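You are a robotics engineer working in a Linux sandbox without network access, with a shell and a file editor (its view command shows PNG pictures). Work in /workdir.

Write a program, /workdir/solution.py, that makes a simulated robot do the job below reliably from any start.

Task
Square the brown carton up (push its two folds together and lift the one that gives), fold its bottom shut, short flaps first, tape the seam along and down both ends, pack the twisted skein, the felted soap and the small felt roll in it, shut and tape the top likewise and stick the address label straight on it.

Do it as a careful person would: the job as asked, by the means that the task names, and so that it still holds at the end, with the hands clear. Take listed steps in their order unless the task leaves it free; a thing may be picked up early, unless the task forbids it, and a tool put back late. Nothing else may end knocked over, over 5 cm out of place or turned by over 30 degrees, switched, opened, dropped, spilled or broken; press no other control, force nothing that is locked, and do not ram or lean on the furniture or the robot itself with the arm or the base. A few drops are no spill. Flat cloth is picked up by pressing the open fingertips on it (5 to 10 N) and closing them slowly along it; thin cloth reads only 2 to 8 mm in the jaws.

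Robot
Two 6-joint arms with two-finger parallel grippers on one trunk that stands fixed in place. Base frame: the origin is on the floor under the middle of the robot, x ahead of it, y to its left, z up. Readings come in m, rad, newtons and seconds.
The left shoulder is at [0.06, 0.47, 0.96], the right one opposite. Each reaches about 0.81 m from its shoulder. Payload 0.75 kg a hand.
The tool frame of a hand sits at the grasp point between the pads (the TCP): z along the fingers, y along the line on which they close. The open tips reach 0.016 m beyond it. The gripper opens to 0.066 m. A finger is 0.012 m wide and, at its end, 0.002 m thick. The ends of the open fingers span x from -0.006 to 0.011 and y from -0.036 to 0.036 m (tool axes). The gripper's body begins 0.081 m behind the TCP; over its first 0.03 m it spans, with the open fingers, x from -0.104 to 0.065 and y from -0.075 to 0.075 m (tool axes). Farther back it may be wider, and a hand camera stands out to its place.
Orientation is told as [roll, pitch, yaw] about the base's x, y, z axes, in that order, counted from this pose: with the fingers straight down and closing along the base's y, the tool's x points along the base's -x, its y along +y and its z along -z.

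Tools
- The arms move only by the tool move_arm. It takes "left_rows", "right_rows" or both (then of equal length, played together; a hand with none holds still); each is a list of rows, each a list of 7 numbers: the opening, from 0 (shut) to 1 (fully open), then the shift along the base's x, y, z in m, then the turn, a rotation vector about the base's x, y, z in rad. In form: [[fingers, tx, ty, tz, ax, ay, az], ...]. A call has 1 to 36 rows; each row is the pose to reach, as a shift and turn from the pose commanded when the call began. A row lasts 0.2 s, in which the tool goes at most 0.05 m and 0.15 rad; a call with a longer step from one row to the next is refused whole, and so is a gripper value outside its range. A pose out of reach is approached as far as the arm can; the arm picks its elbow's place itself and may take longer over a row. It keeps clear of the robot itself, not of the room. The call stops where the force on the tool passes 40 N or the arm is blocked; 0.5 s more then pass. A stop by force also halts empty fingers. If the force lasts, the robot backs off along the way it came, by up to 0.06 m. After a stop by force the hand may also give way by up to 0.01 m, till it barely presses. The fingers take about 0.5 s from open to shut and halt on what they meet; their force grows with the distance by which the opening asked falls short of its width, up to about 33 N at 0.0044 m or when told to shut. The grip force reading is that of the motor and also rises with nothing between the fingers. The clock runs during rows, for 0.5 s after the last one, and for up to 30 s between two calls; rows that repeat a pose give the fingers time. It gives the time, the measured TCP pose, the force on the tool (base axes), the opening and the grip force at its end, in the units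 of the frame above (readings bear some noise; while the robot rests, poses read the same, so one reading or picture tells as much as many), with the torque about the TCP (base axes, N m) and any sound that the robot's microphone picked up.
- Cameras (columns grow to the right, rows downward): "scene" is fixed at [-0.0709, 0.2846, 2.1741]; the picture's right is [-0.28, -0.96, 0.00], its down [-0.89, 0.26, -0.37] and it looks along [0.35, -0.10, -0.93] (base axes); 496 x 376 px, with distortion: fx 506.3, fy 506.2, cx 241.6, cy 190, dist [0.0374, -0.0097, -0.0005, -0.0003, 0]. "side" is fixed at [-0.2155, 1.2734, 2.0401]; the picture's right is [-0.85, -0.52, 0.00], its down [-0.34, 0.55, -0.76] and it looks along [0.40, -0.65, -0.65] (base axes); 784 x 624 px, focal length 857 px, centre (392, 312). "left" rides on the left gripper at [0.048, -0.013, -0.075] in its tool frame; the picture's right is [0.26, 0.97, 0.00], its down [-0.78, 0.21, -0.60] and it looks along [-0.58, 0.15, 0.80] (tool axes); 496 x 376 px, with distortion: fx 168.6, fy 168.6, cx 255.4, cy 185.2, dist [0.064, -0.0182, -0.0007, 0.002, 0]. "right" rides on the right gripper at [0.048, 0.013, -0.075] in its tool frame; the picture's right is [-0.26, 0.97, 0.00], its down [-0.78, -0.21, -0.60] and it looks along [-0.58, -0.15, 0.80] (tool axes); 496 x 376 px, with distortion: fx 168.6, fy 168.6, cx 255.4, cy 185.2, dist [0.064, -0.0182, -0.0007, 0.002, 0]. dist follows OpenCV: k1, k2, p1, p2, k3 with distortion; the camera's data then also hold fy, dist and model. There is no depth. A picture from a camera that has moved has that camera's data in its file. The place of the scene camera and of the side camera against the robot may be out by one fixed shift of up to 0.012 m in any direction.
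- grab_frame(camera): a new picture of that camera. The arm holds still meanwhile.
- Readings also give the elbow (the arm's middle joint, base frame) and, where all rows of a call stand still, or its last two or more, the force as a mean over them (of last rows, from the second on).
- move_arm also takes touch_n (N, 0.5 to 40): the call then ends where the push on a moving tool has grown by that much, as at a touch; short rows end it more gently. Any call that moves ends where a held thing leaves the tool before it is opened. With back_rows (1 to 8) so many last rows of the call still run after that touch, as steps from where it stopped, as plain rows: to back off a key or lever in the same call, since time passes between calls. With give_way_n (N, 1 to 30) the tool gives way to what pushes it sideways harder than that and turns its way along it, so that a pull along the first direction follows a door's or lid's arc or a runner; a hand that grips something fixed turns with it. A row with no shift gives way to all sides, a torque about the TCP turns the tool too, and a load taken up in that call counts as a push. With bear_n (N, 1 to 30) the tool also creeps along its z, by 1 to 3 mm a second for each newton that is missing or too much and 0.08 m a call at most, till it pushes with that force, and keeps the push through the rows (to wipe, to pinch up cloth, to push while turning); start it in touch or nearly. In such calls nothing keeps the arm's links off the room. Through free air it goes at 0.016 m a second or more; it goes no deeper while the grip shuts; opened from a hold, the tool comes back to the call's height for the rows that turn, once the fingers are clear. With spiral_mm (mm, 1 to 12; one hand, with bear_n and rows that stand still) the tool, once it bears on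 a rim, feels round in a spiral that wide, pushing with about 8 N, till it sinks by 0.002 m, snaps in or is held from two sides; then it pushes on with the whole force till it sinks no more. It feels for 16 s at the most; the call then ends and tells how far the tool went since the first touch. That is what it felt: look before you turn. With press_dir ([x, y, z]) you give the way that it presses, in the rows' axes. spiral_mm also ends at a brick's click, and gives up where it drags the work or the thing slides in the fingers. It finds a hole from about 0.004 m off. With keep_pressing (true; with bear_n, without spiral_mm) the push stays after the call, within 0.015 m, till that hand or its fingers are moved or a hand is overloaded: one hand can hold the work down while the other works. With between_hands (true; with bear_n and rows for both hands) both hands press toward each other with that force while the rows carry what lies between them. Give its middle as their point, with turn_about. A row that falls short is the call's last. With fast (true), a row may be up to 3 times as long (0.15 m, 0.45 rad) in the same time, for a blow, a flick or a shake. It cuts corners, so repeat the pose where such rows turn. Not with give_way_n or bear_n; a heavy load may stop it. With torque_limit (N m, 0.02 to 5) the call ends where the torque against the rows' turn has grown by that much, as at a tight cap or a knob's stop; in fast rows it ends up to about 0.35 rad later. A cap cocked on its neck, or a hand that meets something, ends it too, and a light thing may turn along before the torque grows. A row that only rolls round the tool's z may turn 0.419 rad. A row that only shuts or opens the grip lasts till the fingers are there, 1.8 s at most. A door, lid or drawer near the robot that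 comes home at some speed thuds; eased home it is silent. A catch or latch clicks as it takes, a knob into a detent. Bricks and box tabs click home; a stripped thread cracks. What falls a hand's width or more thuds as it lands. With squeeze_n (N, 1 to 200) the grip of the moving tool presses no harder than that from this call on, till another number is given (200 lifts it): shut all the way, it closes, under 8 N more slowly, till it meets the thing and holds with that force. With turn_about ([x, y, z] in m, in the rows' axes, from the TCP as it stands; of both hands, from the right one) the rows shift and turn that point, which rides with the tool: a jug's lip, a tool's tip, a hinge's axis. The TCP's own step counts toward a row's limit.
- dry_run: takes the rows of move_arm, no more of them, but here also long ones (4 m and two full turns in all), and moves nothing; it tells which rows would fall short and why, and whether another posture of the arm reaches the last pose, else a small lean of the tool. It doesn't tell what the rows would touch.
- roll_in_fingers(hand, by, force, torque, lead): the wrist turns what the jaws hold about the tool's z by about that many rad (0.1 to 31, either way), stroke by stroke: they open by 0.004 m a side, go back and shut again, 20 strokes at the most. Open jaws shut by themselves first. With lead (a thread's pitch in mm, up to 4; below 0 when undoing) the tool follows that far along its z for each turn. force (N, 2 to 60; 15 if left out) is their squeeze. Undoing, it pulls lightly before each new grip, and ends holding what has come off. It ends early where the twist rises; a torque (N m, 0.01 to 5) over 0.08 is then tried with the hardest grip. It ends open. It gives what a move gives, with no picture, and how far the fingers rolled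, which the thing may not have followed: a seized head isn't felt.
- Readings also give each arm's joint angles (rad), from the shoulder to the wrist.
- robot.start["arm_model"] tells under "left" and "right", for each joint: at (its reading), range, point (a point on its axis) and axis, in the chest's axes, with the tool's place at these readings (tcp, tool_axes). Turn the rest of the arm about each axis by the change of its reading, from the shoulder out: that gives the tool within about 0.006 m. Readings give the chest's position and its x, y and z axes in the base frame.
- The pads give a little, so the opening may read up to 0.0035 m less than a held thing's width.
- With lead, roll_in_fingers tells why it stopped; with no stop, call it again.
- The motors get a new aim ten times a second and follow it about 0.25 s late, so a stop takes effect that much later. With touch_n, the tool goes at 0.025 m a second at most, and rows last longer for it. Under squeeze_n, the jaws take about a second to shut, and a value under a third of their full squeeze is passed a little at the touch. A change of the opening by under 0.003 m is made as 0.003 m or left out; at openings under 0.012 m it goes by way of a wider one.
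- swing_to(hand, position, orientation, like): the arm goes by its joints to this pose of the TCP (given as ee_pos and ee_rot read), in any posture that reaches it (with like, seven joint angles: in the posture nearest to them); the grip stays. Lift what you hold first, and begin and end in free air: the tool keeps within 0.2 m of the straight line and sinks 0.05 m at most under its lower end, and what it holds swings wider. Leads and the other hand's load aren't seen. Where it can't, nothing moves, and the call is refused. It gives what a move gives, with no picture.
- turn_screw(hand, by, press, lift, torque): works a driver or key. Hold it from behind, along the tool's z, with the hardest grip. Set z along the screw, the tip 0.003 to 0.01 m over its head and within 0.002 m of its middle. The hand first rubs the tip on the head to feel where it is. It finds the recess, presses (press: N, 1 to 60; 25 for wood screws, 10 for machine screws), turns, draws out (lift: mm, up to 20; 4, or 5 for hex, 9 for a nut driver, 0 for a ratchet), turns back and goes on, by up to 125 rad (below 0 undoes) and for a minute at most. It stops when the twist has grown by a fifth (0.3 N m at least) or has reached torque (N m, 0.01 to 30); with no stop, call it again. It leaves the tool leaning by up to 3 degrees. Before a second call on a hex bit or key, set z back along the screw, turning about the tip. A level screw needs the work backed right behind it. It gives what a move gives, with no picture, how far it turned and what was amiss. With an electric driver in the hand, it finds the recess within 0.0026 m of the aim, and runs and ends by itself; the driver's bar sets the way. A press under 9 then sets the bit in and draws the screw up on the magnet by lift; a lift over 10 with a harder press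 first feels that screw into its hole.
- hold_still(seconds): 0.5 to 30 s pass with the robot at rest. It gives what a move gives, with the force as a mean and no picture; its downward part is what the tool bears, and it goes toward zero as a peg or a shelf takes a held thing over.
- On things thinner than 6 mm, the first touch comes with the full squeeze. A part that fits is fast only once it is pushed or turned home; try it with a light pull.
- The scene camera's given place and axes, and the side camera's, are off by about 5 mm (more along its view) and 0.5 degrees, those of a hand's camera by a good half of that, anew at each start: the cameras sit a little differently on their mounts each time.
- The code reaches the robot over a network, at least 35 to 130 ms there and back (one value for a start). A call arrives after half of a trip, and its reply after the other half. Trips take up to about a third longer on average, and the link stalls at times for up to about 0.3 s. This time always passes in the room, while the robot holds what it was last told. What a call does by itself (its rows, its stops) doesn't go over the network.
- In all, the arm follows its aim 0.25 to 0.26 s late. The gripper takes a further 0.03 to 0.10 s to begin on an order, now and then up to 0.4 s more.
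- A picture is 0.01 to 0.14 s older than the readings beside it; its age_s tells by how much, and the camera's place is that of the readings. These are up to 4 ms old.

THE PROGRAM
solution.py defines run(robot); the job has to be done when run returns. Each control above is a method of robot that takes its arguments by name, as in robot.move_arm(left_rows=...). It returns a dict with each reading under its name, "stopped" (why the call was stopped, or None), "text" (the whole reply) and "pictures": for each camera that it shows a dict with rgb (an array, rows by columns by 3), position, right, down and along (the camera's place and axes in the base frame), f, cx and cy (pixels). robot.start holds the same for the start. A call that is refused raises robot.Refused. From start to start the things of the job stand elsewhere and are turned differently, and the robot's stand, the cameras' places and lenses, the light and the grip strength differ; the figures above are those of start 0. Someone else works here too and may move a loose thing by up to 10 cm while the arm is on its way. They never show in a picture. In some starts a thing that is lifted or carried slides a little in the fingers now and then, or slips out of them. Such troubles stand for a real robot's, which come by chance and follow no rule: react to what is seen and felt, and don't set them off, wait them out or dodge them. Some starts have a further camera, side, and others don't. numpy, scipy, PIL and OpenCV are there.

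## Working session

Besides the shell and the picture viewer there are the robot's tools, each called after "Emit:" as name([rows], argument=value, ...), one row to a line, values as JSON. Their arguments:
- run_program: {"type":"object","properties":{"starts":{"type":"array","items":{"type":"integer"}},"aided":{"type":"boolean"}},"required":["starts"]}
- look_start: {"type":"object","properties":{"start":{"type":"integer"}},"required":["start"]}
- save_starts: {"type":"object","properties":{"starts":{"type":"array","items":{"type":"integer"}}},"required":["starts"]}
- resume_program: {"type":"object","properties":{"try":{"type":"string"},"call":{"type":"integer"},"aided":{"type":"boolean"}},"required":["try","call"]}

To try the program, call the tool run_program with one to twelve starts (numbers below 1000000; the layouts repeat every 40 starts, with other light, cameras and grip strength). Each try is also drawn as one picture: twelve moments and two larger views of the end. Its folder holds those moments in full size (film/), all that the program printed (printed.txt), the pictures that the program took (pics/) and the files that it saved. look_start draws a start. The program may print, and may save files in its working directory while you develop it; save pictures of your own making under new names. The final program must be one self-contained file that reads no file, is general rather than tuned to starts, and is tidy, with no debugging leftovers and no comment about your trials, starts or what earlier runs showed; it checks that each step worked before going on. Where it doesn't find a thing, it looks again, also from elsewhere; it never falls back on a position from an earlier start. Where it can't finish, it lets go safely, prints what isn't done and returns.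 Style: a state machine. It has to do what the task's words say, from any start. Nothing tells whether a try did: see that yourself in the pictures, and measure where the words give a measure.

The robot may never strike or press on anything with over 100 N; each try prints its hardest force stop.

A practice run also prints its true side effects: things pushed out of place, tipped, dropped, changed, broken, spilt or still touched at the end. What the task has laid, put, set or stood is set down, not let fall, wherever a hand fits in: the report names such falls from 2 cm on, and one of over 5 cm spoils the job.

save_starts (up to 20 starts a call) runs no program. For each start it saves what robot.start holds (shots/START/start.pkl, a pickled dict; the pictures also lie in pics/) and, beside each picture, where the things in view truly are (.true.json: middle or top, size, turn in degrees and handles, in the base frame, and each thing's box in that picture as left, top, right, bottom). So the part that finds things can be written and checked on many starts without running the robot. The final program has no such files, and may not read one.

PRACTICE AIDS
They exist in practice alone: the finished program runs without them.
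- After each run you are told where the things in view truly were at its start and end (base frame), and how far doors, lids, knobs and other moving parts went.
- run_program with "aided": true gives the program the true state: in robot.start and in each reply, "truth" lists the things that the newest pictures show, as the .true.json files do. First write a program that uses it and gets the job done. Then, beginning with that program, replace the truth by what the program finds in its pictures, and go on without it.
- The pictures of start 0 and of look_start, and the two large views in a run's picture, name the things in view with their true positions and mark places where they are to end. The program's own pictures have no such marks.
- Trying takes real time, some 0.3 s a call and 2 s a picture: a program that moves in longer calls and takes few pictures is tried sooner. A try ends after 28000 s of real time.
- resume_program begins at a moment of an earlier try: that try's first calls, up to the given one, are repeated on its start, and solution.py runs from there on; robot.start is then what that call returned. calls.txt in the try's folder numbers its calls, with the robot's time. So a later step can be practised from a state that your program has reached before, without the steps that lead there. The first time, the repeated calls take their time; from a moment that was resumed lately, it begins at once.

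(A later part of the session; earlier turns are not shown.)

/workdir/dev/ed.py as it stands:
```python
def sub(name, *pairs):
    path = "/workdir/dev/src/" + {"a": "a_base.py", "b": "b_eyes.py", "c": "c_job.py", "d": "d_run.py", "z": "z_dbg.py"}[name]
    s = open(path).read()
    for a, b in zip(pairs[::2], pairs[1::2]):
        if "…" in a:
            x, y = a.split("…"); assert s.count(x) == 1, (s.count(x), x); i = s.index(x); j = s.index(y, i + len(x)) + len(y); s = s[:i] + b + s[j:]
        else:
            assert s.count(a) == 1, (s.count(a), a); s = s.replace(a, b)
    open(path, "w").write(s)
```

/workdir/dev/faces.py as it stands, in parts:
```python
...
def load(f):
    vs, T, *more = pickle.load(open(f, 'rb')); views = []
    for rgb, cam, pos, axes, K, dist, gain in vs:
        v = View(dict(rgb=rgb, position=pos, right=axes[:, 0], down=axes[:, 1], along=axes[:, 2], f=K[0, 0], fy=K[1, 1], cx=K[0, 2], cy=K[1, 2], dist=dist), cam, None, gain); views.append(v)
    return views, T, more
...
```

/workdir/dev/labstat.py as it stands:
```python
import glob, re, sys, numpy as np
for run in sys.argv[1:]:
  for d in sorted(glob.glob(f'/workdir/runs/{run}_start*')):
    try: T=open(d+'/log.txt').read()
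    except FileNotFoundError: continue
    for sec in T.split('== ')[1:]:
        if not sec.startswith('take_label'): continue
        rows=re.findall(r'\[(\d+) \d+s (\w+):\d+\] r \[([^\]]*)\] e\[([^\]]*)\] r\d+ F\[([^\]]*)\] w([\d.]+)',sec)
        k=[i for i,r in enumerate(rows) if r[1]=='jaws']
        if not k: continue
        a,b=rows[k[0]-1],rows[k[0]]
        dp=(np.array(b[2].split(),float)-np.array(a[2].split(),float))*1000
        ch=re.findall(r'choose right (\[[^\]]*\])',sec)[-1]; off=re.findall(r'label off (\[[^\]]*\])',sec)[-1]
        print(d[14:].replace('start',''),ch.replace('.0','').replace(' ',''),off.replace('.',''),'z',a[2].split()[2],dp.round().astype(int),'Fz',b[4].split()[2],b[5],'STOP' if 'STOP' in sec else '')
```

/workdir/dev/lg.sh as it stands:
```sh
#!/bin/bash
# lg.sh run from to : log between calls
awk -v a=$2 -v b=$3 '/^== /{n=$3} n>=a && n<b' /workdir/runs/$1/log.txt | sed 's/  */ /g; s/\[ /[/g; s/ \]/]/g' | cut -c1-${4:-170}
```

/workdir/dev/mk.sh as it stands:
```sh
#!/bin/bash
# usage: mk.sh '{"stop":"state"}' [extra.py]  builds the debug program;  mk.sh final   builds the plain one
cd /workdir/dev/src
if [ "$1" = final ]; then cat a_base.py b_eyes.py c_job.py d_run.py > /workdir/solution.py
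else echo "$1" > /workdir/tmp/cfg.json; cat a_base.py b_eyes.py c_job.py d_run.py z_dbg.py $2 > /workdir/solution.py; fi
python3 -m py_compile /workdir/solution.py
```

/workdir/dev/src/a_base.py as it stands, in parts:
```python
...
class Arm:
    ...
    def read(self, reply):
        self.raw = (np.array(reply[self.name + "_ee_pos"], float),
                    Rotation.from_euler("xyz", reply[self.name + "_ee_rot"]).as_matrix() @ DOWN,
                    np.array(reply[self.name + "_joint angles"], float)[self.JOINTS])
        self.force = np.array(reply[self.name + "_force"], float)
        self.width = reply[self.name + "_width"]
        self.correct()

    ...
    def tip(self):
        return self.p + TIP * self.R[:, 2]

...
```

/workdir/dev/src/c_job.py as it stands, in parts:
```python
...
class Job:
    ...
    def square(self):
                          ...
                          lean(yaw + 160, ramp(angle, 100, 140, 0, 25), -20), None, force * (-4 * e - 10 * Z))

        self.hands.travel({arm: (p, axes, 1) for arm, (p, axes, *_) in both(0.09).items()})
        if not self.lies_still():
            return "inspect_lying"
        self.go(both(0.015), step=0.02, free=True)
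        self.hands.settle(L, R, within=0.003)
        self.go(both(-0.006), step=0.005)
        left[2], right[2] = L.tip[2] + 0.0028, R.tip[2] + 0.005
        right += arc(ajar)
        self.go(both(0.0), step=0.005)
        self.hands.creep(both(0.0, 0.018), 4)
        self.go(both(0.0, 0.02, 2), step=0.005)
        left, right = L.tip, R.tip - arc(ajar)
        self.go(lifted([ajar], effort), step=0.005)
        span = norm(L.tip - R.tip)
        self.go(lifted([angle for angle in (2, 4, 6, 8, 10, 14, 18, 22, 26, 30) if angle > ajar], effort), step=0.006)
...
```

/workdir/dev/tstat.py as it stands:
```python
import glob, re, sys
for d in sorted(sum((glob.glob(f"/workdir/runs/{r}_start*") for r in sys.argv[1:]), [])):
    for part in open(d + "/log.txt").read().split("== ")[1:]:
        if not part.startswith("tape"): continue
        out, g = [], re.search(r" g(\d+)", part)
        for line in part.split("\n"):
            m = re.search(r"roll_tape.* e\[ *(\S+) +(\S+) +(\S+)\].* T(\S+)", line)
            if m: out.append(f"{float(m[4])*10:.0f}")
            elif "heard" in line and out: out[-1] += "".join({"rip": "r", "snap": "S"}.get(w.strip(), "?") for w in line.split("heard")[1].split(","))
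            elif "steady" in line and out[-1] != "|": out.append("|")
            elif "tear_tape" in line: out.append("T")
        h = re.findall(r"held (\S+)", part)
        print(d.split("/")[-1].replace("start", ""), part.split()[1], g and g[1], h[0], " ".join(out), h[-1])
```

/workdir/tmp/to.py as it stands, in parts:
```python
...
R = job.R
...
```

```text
truly, at the end (base frame, m): brown carton middle [0.381, -0.071, 0.792], turned 149.0 degrees; twisted skein middle [0.371, -0.034, 0.766], turned -26.0 degrees; felted soap middle [0.41, 0.033, 0.762], turned -33.0 degrees; small felt roll middle [0.379, 0.004, 0.787], turned -27.0 degrees; address label middle [0.398, -0.03, 0.845], turned -120.0 degrees; brown carton right top flap middle [0.354, 0.03, 0.839], turned to 90.0 degrees (shut 90.0, open 0.0); brown carton front top flap middle [0.399, -0.041, 0.843], turned to 90.3 degrees (shut 90.0, open 0.0); brown carton back top flap middle [0.43, 0.025, 0.843], turned to 90.3 degrees (shut 90.0, open 0.0); brown carton left top flap middle [0.475, -0.045, 0.839], turned to 90.0 degrees (shut 90.0, open 0.0); brown carton right wall middle [0.323, 0.047, 0.792], turned to 87.2 degrees (shut 90.0, open 0.0); brown carton back wall middle [0.448, 0.056, 0.792], turned to 92.8 degrees (shut 90.0, open 0.0); brown carton left wall middle [0.507, -0.062, 0.792], turned to 87.2 degrees (shut 90.0, open 0.0); brown carton front bottom flap middle [0.399, -0.041, 0.742], turned to 90.0 degrees (shut 90.0, open 0.0); brown carton back bottom flap middle [0.43, 0.025, 0.742], turned to 90.0 degrees (shut 90.0, open 0.0); teal tape gun middle [0.539, -0.251, 0.769], turned 7.0 degrees; brown carton left bottom flap middle [0.475, -0.046, 0.745], turned to 89.7 degrees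 (shut 90.0, open 0.0)
truly, parts that move: brown carton back bottom flap turns from 90 (shut) to 0 (open) degrees: 0 at the start, 0 to 90.4 on the way, 90 at the end; brown carton back wall turns from 90 (shut) to 0 (open) degrees: 178 at the start, 45 to 178 on the way, 92.8 at the end; brown carton left bottom flap turns from 90 (shut) to 0 (open) degrees: 0 at the start, -1.9 to 106.2 on the way, 89.7 at the end; brown carton front bottom flap turns from 90 (shut) to 0 (open) degrees: 0 at the start, -4.6 to 90.7 on the way, 90 at the end; brown carton left wall turns from 90 (shut) to 0 (open) degrees: 2 at the start, 2 to 135 on the way, 87.2 at the end; brown carton back top flap turns from 90 (shut) to 0 (open) degrees: 0 at the start, -36.3 to 90.3 on the way, 90.3 at the end; brown carton left top flap turns from 90 (shut) to 0 (open) degrees: 0 at the start, -1.8 to 160 on the way, 90 at the end; brown carton front top flap turns from 90 (shut) to 0 (open) degrees: 0 at the start, -39.8 to 90.4 on the way, 90.3 at the end
survey@0 make_room@31 slide@31 inspect_lying@37 make_room@41 square@41 inspect_lying@60 stand_up@64 short@78 crease_far@97 near@110 right@133 left@139 take_gun@146 right_gun@154 tape@160 put_gun@197 check_tape@202 tip_over@210 set_upright@224 spread@238 pick@251 stow@266 pick@278 stow@292 pick@305 stow@319 pick@330 gather@336 short@348 crease_far@373 near@386 right@409 left@415 take_gun@422 right_gun@430 tape@435 put_gun@474 check_tape@479 take_label@490 stick_label@507 press_label@527 -> done

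start 195: the program ran to its end; ended at 928 s after 558 calls; force stops 1, the hardest at 40 N; side effects: none; picture: runs/175_start195/film.png
truly, at the start (base frame, m): brown carton middle [0.415, 0.16, 0.742], turned -90.0 degrees; twisted skein middle [0.315, 0.43, 0.758], turned -86.0 degrees; brown carton inside top [0.37, 0.16, 0.813], turned -90.0 degrees; felted soap middle [0.4, 0.4, 0.756], turned -96.0 degrees; small felt roll middle [0.514, 0.35, 0.759], turned 106.0 degrees; address label middle [0.445, -0.36, 0.815], turned -90.0 degrees; brown carton back bottom flap middle [0.329, 0.02, 0.751], turned to 0.0 degrees (shut 90.0, open 0.0); brown carton back wall middle [0.415, 0.02, 0.751], turned to 178.0 degrees (shut 90.0, open 0.0); brown carton front bottom flap middle [0.329, 0.16, 0.742], turned to 0.0 degrees (shut 90.0, open 0.0); brown carton left bottom flap middle [0.333, 0.195, 0.748], turned to 0.0 degrees (shut 90.0, open 0.0); brown carton left wall middle [0.415, 0.195, 0.748], turned to 2.0 degrees (shut 90.0, open 0.0); brown carton back top flap middle [0.501, 0.02, 0.751], turned to 0.0 degrees (shut 90.0, open 0.0); brown carton front top flap middle [0.501, 0.16, 0.742], turned to 0.0 degrees (shut 90.0, open 0.0); leaflet middle [0.634, 0.37, 0.887], turned -90.0 degrees; teal tape gun middle [0.439, -0.194, 0.769], turned 6.0 degrees; brown carton left top flap middle [0.497, 0.195, 0.748], turned to 0.0 degrees (shut 90.0, open 0.0)
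truly, at the end (base frame, m): brown carton middle [0.359, -0.055, 0.792], turned 154.0 degrees; twisted skein middle [0.343, -0.022, 0.766], turned -25.0 degrees; brown carton inside top [0.391, 0.009, 0.748], turned 154.0 degrees; felted soap middle [0.384, 0.051, 0.762], turned -29.0 degrees; small felt roll middle [0.349, 0.017, 0.779], turned 155.0 degrees; address label middle [0.378, -0.008, 0.845], turned -117.0 degrees; brown carton front top flap middle [0.375, -0.023, 0.843], turned to 90.3 degrees (shut 90.0, open 0.0); brown carton right top flap middle [0.325, 0.043, 0.839], turned to 90.0 degrees (shut 90.0, open 0.0); brown carton back top flap middle [0.401, 0.044, 0.843], turned to 90.3 degrees (shut 90.0, open 0.0); brown carton left top flap middle [0.451, -0.023, 0.839], turned to 91.0 degrees (shut 90.0, open 0.0); brown carton back wall middle [0.417, 0.076, 0.792], turned to 92.7 degrees (shut 90.0, open 0.0); brown carton right wall middle [0.292, 0.058, 0.792], turned to 87.3 degrees (shut 90.0, open 0.0); teal tape gun middle [0.44, -0.208, 0.769], turned 4.0 degrees; brown carton left wall middle [0.484, -0.037, 0.792], turned to 87.3 degrees (shut 90.0, open 0.0); brown carton front bottom flap middle [0.375, -0.023, 0.742], turned to 90.0 degrees (shut 90.0, open 0.0); brown carton back bottom flap middle [0.401, 0.044, 0.742], turned to 90.0 degrees (shut 90.0, open 0.0)
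truly, parts that move: brown carton back bottom flap turns from 90 (shut) to 0 (open) degrees: 0 at the start, 0 to 90.4 on the way, 90 at the end; brown carton back wall turns from 90 (shut) to 0 (open) degrees: 178 at the start, 45 to 178 on the way, 92.7 at the end; brown carton front bottom flap turns from 90 (shut) to 0 (open) degrees: 0 at the start, -4.5 to 90.6 on the way, 90 at the end; brown carton left bottom flap turns from 90 (shut) to 0 (open) degrees: 0 at the start, -1.7 to 103.7 on the way, 89.7 at the end; brown carton left wall turns from 90 (shut) to 0 (open) degrees: 2 at the start, 2 to 135 on the way, 87.3 at the end; brown carton back top flap turns from 90 (shut) to 0 (open) degrees: 0 at the start, -37 to 90.4 on the way, 90.3 at the end; brown carton front top flap turns from 90 (shut) to 0 (open) degrees: 0 at the start, -38.1 to 90.4 on the way, 90.3 at the end; brown carton left top flap turns from 90 (shut) to 0 (open) degrees: 0 at the start, -2.3 to 161 on the way, 91 at the end
  STOP 73 in row 2 (left hand): the force on the tool passed its limit at 40 N (the readings
  FIT 140 bot 0.355 0.009 -26 sh0 q0.72 -2,-3,-0@92/93 -2,1,-0@4/1 -1,2,-0@100/101 -0,-0,1@90/91
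  FIT 143 bot 0.356 0.008 -25 sh-1 q0.72 -1,-2,-0@92/93 -1,-0,-0@3/1 -1,-0,-0@101/101 0,-1,1@91/91
survey@0 make_room@31 slide@31 inspect_lying@37 make_room@41 square@41 inspect_lying@60 stand_up@64 short@79 crease_far@98 near@111 right@134 left@143 take_gun@150 right_gun@158 tape@163 put_gun@206 check_tape@211 tip_over@219 set_upright@233 spread@247 pick@259 stow@275 pick@287 stow@303 pick@316 stow@330 pick@342 gather@348 short@360 crease_far@385 near@398 right@421 left@427 take_gun@438 right_gun@446 tape@451 put_gun@493 check_tape@498 take_label@510 stick_label@525 press_label@545 -> done

start 196: the program ran to its end; ended at 934 s after 548 calls; force stops 0; side effects: none; picture: runs/175_start196/film.png
truly, at the start (base frame, m): brown carton middle [0.419, 0.108, 0.742], turned -90.0 degrees; twisted skein middle [0.37, 0.472, 0.758], turned -126.0 degrees; brown carton inside top [0.374, 0.109, 0.813], turned -90.0 degrees; felted soap middle [0.417, 0.279, 0.756], turned 95.0 degrees; small felt roll middle [0.512, 0.407, 0.759], turned -46.0 degrees; address label middle [0.485, -0.424, 0.815], turned -94.0 degrees; brown carton back bottom flap middle [0.332, -0.031, 0.751], turned to 0.0 degrees (shut 90.0, open 0.0); brown carton back wall middle [0.418, -0.032, 0.751], turned to 178.0 degrees (shut 90.0, open 0.0); brown carton back top flap middle [0.504, -0.032, 0.751], turned to 0.0 degrees (shut 90.0, open 0.0); brown carton front bottom flap middle [0.333, 0.109, 0.742], turned to 0.0 degrees (shut 90.0, open 0.0); brown carton left bottom flap middle [0.337, 0.144, 0.748], turned to 0.0 degrees (shut 90.0, open 0.0); brown carton left wall middle [0.419, 0.143, 0.748], turned to 2.0 degrees (shut 90.0, open 0.0); brown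 carton front top flap middle [0.505, 0.108, 0.742], turned to 0.0 degrees (shut 90.0, open 0.0); leaflet middle [0.657, 0.323, 0.887], turned -88.0 degrees; brown carton left top flap middle [0.502, 0.143, 0.748], turned to 0.0 degrees (shut 90.0, open 0.0); teal tape gun middle [0.463, -0.277, 0.769], turned 0.0 degrees
truly, at the end (base frame, m): brown carton middle [0.352, -0.053, 0.792], turned 152.0 degrees; twisted skein middle [0.336, -0.021, 0.766], turned -29.0 degrees; brown carton inside top [0.386, 0.01, 0.748], turned 152.0 degrees; felted soap middle [0.383, 0.055, 0.762], turned 149.0 degrees; small felt roll middle [0.351, 0.018, 0.766], turned -31.0 degrees; address label middle [0.372, -0.006, 0.845], turned -119.0 degrees; brown carton front top flap middle [0.369, -0.022, 0.843], turned to 90.3 degrees (shut 90.0, open 0.0); brown carton right top flap middle [0.322, 0.047, 0.839], turned to 89.9 degrees (shut 90.0, open 0.0); brown carton back top flap middle [0.398, 0.045, 0.843], turned to 90.3 degrees (shut 90.0, open 0.0); brown carton left top flap middle [0.446, -0.024, 0.838], turned to 92.0 degrees (shut 90.0, open 0.0); brown carton right wall middle [0.29, 0.062, 0.792], turned to 87.4 degrees (shut 90.0, open 0.0); brown carton back wall middle [0.415, 0.076, 0.792], turned to 92.6 degrees (shut 90.0, open 0.0); brown carton left wall middle [0.478, -0.039, 0.792], turned to 87.4 degrees (shut 90.0, open 0.0); teal tape gun middle [0.462, -0.283, 0.769], turned -1.0 degrees; brown carton front bottom flap middle [0.369, -0.022, 0.742], turned to 90.0 degrees (shut 90.0, open 0.0); brown carton back bottom flap middle [0.398, 0.045, 0.742], turned to 90.0 degrees (shut 90.0, open 0.0)
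truly, parts that move: brown carton back bottom flap turns from 90 (shut) to 0 (open) degrees: 0 at the start, 0 to 90.4 on the way, 90 at the end; brown carton back wall turns from 90 (shut) to 0 (open) degrees: 178 at the start, 45 to 178 on the way, 92.6 at the end; brown carton back top flap turns from 90 (shut) to 0 (open) degrees: 0 at the start, -37.4 to 90.4 on the way, 90.3 at the end; brown carton front bottom flap turns from 90 (shut) to 0 (open) degrees: 0 at the start, -4.6 to 90.6 on the way, 90 at the end; brown carton left bottom flap turns from 90 (shut) to 0 (open) degrees: 0 at the start, -1.9 to 105.4 on the way, 89.7 at the end; brown carton left wall turns from 90 (shut) to 0 (open) degrees: 2 at the start, 2 to 135 on the way, 87.4 at the end; brown carton front top flap turns from 90 (shut) to 0 (open) degrees: 0 at the start, -37.6 to 90.4 on the way, 90.3 at the end; brown carton left top flap turns from 90 (shut) to 0 (open) degrees: 0 at the start, -2.8 to 161.8 on the way, 92 at the end
survey@0 make_room@31 slide@31 inspect_lying@37 make_room@41 clear@41 make_room@53 square@53 inspect_lying@72 stand_up@76 short@90 crease_far@109 near@122 right@145 left@151 take_gun@158 right_gun@166 tape@171 put_gun@208 check_tape@213 tip_over@221 set_upright@235 spread@249 pick@262 stow@276 pick@288 stow@306 pick@319 stow@333 pick@345 gather@351 short@363 crease_far@388 near@401 right@424 left@430 take_gun@437 right_gun@445 tape@450 put_gun@487 check_tape@492 take_label@503 stick_label@516 press_label@535 -> done
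```

```bash
cd /workdir; python3 dev/sq2.py 175 | head -9; dev/lg.sh 175_start193 89 90 170 | tail -12; dev/lg.sh 175_start193 112 113 170 | tail -6; python3 dev/labstat.py 172 175 | tail -22; python3 dev/tstat.py 172 175 | tail -8
```

```text
SLIP 175_189 1 -90 19 49 39 L -3 -1 R -1 6 8 Fz -1.0 Fe 19 span 348 x 0.379 -0.089
ok 175_189 2 -86 22 58 44 L -3 0 R -1 5 5 Fz 1.0 Fe 26 span 348 x 0.394 -0.123
SLIP 175_191 1 -90 19 50 52 L -4 0 R 0 7 7 Fz 1.0 Fe 23 span 349 x 0.42 -0.157
ok 175_191 2 -88 22 53 56 L -4 0 R 0 5 5 Fz -4.0 Fe 18 span 349 x 0.413 -0.199
SLIP 175_193 1 -77 19 60 37 L -4 8 R -2 5 10 Fz -1.0 Fe 0 span 257 x 0.411 -0.138
BLOCK 175_193 2 -77 22 66 43 L -4 -1 R -1 4 4 Fz 0.0 Fe 1 span 350 x 0.44 -0.206
BLOCK 175_193 3 -78 23 72 47 L -4 1 R -2 4 4 Fz 0.0 Fe 2 span 351 x 0.439 -0.204
ok 175_193 4 -78 23 72 47 L -4 0 R -1 4 6 Fz 2.0 Fe 22 span 350 x 0.439 -0.201
10
 [96 148s settle:438] l [0.361 0.16 0.755] e[0 0 0] r1 F[4 -5 -4] w0.0399
 [97 150s square:1565] l [0.362 0.16 0.736] e[0 0 2] r0 F[-2 2 8] w0.0401 r [0.447 -0.226 0.739] e[-1 0 5] r1 F[-7 -5 14] w0.0
 [98 151s square:1568] l [0.361 0.161 0.736] e[0 1 -3] r1 F[2 -4 -5] w0.04 r [0.446 -0.227 0.739] e[-2 -1 -4] r1 F[4 2 -4] w0.0
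 [99 152s creep:444] l [0.365 0.156 0.738] e[2 1 0] r0 F[-4 5 2] w0.0399 r [0.445 -0.223 0.74] e[-2 -1 -3] r1 F[0 -1 -1] w0.0
 [100 153s creep:444] l [0.365 0.152 0.738] e[2 0 0] r0 F[-5 5 2] w0.0399 r [0.445 -0.217 0.743] e[-1 1 0] r1 F[-1 0 -4] w0.0
 [101 154s creep:444] l [0.366 0.147 0.738] e[2 0 0] r0 F[-4 5 2] w0.0399 r [0.444 -0.212 0.744] e[-1 1 0] r1 F[2 0 -2] w0.0
 [102 155s creep:444] l [0.367 0.143 0.739] e[2 0 1] r0 F[-5 5 2] w0.0399 r [0.443 -0.208 0.744] e[-1 0 0] r0 F[-5 -3 1] w0.0
 [103 156s square:1570] l [0.367 0.139 0.738] e[2 -2 0] r0 F[-5 5 3] w0.04 r [0.441 -0.205 0.744] e[-3 2 1] r0 F[-3 -4 1] w0.0
 STOP 104 in row 8 (right hand): the arm was blocked (hand on something outside); the comman
 TROUBLE stopped in row 8 (right hand): the arm was blocked (hand on something outside); the commanded pose is now the measured one
 [104 158s square:1572] l [0.37 0.137 0.739] e[0 0 0] r0 F[2 -1 0] w0.04 r [0.44 -0.206 0.744] e[0 0 0] r0 F[-4 -2 0] w0.0
 ^ raised in square:1572
 [123 182s creep:444] l [0.366 0.144 0.739] e[1 2 1] r0 F[-4 5 3] w0.04 r [0.439 -0.21 0.744] e[-1 1 1] r0 F[-4 -3 2] w0.0
 [124 183s square:1570] l [0.365 0.139 0.74] e[-1 -1 1] r0 F[-4 5 3] w0.0399 r [0.438 -0.204 0.744] e[-1 4 1] r1 F[-4 -4 2] w0.0
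 STOP 125 in row 9 (right hand): the arm was blocked (hand on something outside); the comman
 TROUBLE stopped in row 9 (right hand): the arm was blocked (hand on something outside); the commanded pose is now the measured one
 [125 186s square:1572] l [0.366 0.139 0.741] e[0 0 0] r0 F[3 -1 0] w0.04 r [0.439 -0.204 0.744] e[0 0 0] r0 F[-3 -3 0] w0.0
 ^ raised in square:1572
172_176 [-15,-90,0] [-0 -1 -0] z 0.821 [2 0 3] Fz 8 0.0 
172_177 [0,-90,0] [0 1 0] z 0.82 [ 3 -1  4] Fz 8 0.0 
172_178 [15,90,0] [-3 -0 -3] z 0.815 [3 0 4] Fz 9 0.0 
172_180 [0,-90,0] [-0 -0 -0] z 0.819 [ 2 -1  4] Fz 9 0.0 
172_181 [15,-90,180] [-0  2 -0] z 0.819 [2 1 2] Fz 3 0.0 
172_182 [15,90,0] [ 2  8 -0] z 0.823 [2 0 2] Fz 5 0.0 
172_183 [30,-90,180] [ 1 -3  1] z 0.815 [2 0 3] Fz 2 0.0 
172_184 [45,-90,180] [-4 -0 -1] z 0.822 [ 1 -1  2] Fz 2 0.0002 
172_185 [0,-90,0] [-0 -1 -0] z 0.818 [ 2 -1  2] Fz 6 0.0 
175_187 [15,-90,180] [ 4 -1 -3] z 0.817 [1 1 2] Fz 6 0.0003 
175_188 [15,-90,180] [-0  1 -0] z 0.817 [3 1 4] Fz 8 0.0 
175_189 [0,-90,0] [-1  1 -1] z 0.819 [2 0 3] Fz 8 0.0002 
175_190 [15,90,0] [ 2  7 -2] z 0.822 [0 0 1] Fz 1 0.0 
175_191 [0,-90,0] [-1  2  0] z 0.821 [ 2 -1  3] Fz 6 0.0002 
175_192 [0,90,0] [-2 -7  4] z 0.82 [0 0 0] Fz 0 0.0 
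175_193 [-30,-90,0] [ -5 -11  -3] z 0.82 [1 1 2] Fz 11 0.0009 
175_194 [0,-90,0] [0 0 0] z 0.823 [0 0 0] Fz 0 0.0 
175_195 [0,-90,0] [-4 -2 -1] z 0.819 [2 0 4] Fz 9 0.0003 
175_196 [0,-90,0] [0 0 0] z 0.819 [2 0 3] Fz 10 0.0 
175_193 253 25 36/-0 2 8 10r 5r 2 7r 3r 5r | 6rr 4rrr 5rr 6 8 8 8r 7r 9 TS 34/9
175_193 535 25 45/-0 2 9r 5r 2 7r 4r 6r | 5rr 4rrr 6rr 5 6 9 10r 7r 7r TS 51/7
175_194 160 33 34/-0 2 9r 7r 1r 5 6r |r | 5rr 4rrr 5rr 6 6 9r 10 9r 9r TS 34/7
175_194 435 33 41/0 1 9r 7rr 1 8r 4r 6r | 4rr 5rr 5rr 6 7 9r 10 8r 8rSr TS 45/5
175_195 163 22 35/0 1 7 9 8r 6r 2 6r 3r 6r | 6rr 3rrr 5rr 6 6 8 9r 10 10r TS 29/14
175_195 451 22 44/0 2 7 9r 8r 2 6r 5r 6r | 5rr 4rr 5rr 6 7 8 12r 8r 8rSr TS 50/7
175_196 171 30 36/1 2 8r 7r 2r 4r 5r | 5rr 5rrr 5rr 4 6 7 8r 6r 7r TS 38/3
175_196 450 29 41/-0 2 7r 6r 1 6r 5r | 5rr 5rrr 6rr 4 7 8 10r 7r 7rSr TS 43/4
```

```bash
cd /workdir && python3 dev/sq2.py 125 > tmp/sq.txt; python3 - <<'EOF'
import pickle, numpy as np, collections
rows=[r for r in pickle.load(open('tmp/sq.pkl','rb')) if r[0]!='BLOCK']
over=[r for r in rows if r[19]<330]; print('over',[(r[1],r[2],r[4],r[8],r[9],r[19]) for r in over])
rows=[r for r in rows if r[19]>=330]
for name,f in (('R',lambda r:r[13]),('R-R0',lambda r:r[13]-r[11]),('R3',lambda r:r[12]),('rise',lambda r:r[13]-r[12]),('force',lambda r:r[4]),('Fe',lambda r:r[17]//2*2),('span',lambda r:r[19]),('yaw',lambda r:r[3]//5*5),('try',lambda r:r[2]),('Fz',lambda r:r[15]//2*2)):
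    c=collections.defaultdict(lambda:[0,0])
    for r in rows: c[f(r)][0]+=r[0]=='SLIP'; c[f(r)][1]+=1
    print(name,' '.join(f"{k}:{a}/{b}" for k,(a,b) in sorted(c.items())))
EOF
```

```text
over [('169_171', 1, 19, -3, 3, 264), ('172_179', 2, 22, -4, 7, 275), ('175_193', 1, 19, -4, 8, 257)]
R -1:1/1 0:1/2 1:0/4 2:1/8 3:2/22 4:3/39 5:2/33 6:2/20 7:6/22 8:2/4 9:0/1 10:0/1
R-R0 0:1/1 1:2/2 2:3/4 3:0/8 4:0/14 5:0/46 6:2/47 7:10/32 8:1/2 9:1/1
R3 -1:1/2 0:1/2 1:0/3 2:0/14 3:1/27 4:2/35 5:4/34 6:7/28 7:4/11 9:0/1
rise -3:2/2 -2:1/3 -1:2/20 0:7/56 1:7/64 2:1/11 3:0/1
force 14:1/1 15:1/3 16:1/4 17:0/3 18:0/2 19:15/127 21:0/1 22:1/13 23:0/1 24:1/1 27:0/1
Fe 12:1/4 14:6/19 16:1/17 18:3/18 20:4/33 22:3/37 24:2/21 26:0/8
span 345:0/1 346:0/2 347:3/8 348:4/15 349:3/13 350:3/17 351:3/28 352:1/28 353:3/27 354:0/11 355:0/6 356:0/1
yaw -115:0/1 -110:0/1 -100:3/10 -95:4/29 -90:3/53 -85:3/28 -80:3/23 -75:2/9 -60:2/3
try 1:17/136 2:2/16 3:1/3 4:0/2
Fz -6.0:0/2 -4.0:6/17 -2.0:4/21 0.0:8/49 2.0:2/68
```

```bash
cd /workdir && python3 - <<'EOF'
import pickle, numpy as np, collections
rows=[r for r in pickle.load(open('tmp/sq.pkl','rb')) if r[0]!='BLOCK' and r[19]>=330]
for r in rows:
    if r[13]-r[11]<=3: print(*r[:20])
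rows=[r for r in rows if r[4]>16 and r[3]<-65]
for name,f in (('R3-R0',lambda r:r[12]-r[11]),('R-R0',lambda r:r[13]-r[11]),('L-L0',lambda r:r[9]-r[8])):
    c=collections.defaultdict(lambda:[0,0])
    for r in rows: c[f(r)][0]+=r[0]=='SLIP'; c[f(r)][1]+=1
    print(name,' '.join(f"{k}:{a}/{b}" for k,(a,b) in sorted(c.items())))
EOF
```

```text
ok 129_20 1 -81 19 67 38 L -3 1 R 0 3 3 Fz 0.0 Fe 21 span 352
ok 132_35 1 -92 19 54 47 L -2 1 R 0 4 3 Fz -1.0 Fe 16 span 352
ok 132_36 1 -90 19 44 44 L -2 0 R 0 3 3 Fz 3.0 Fe 23 span 352
SLIP 137_40 1 -83 19 66 45 L -2 3 R 2 6 3 Fz -3.0 Fe 12 span 347
SLIP 137_40 2 -84 22 71 50 L -3 2 R 2 4 2 Fz -3.0 Fe 14 span 347
ok 137_40 3 -85 22 72 51 L -2 2 R 2 5 5 Fz 0.0 Fe 14 span 348
ok 137_42 1 -82 19 60 35 L -3 1 R -1 2 2 Fz 0.0 Fe 14 span 353
ok 138_56 1 -82 19 52 37 L -6 -2 R -1 2 1 Fz 2.0 Fe 19 span 354
ok 138_82 1 -82 19 59 35 L -2 1 R -1 2 2 Fz 1.0 Fe 22 span 353
SLIP 140_79 1 -59 14 72 22 L -3 1 R -2 0 0 Fz -4.0 Fe 14 span 352
SLIP 140_79 2 -59 15 72 22 L -2 1 R -2 -1 -1 Fz -4.0 Fe 14 span 353
SLIP 140_80 1 -83 19 66 45 L -3 1 R 2 5 4 Fz -4.0 Fe 14 span 350
ok 140_85 1 -72 18 72 28 L -4 0 R -2 2 1 Fz -3.0 Fe 14 span 353
ok 153_135 1 -78 19 63 40 L -4 1 R 1 6 4 Fz -4.0 Fe 16 span 346
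SLIP 169_173 1 -74 16 72 30 L -3 2 R 1 6 3 Fz -2.0 Fe 14 span 353
R3-R0 2:1/1 3:1/12 4:1/21 5:0/59 6:8/47 7:5/8 8:1/1
R-R0 0:1/1 1:1/1 2:1/2 3:0/8 4:0/13 5:0/44 6:2/45 7:10/32 8:1/2 9:1/1
L-L0 2:2/5 3:2/40 4:8/68 5:5/32 6:0/4
```

```bash
cd /workdir && python3 - <<'EOF'
exec(open('/workdir/dev/ed.py').read())
sub("c", "L.tip[2] + 0.0028, R.tip[2] + 0.005", "L.tip[2] + 0.0022, R.tip[2] + 0.0038")
EOF
dev/mk.sh '{"max":8,"lines":2,"stop":"stand_up"}'
```

```text
(no output)
```

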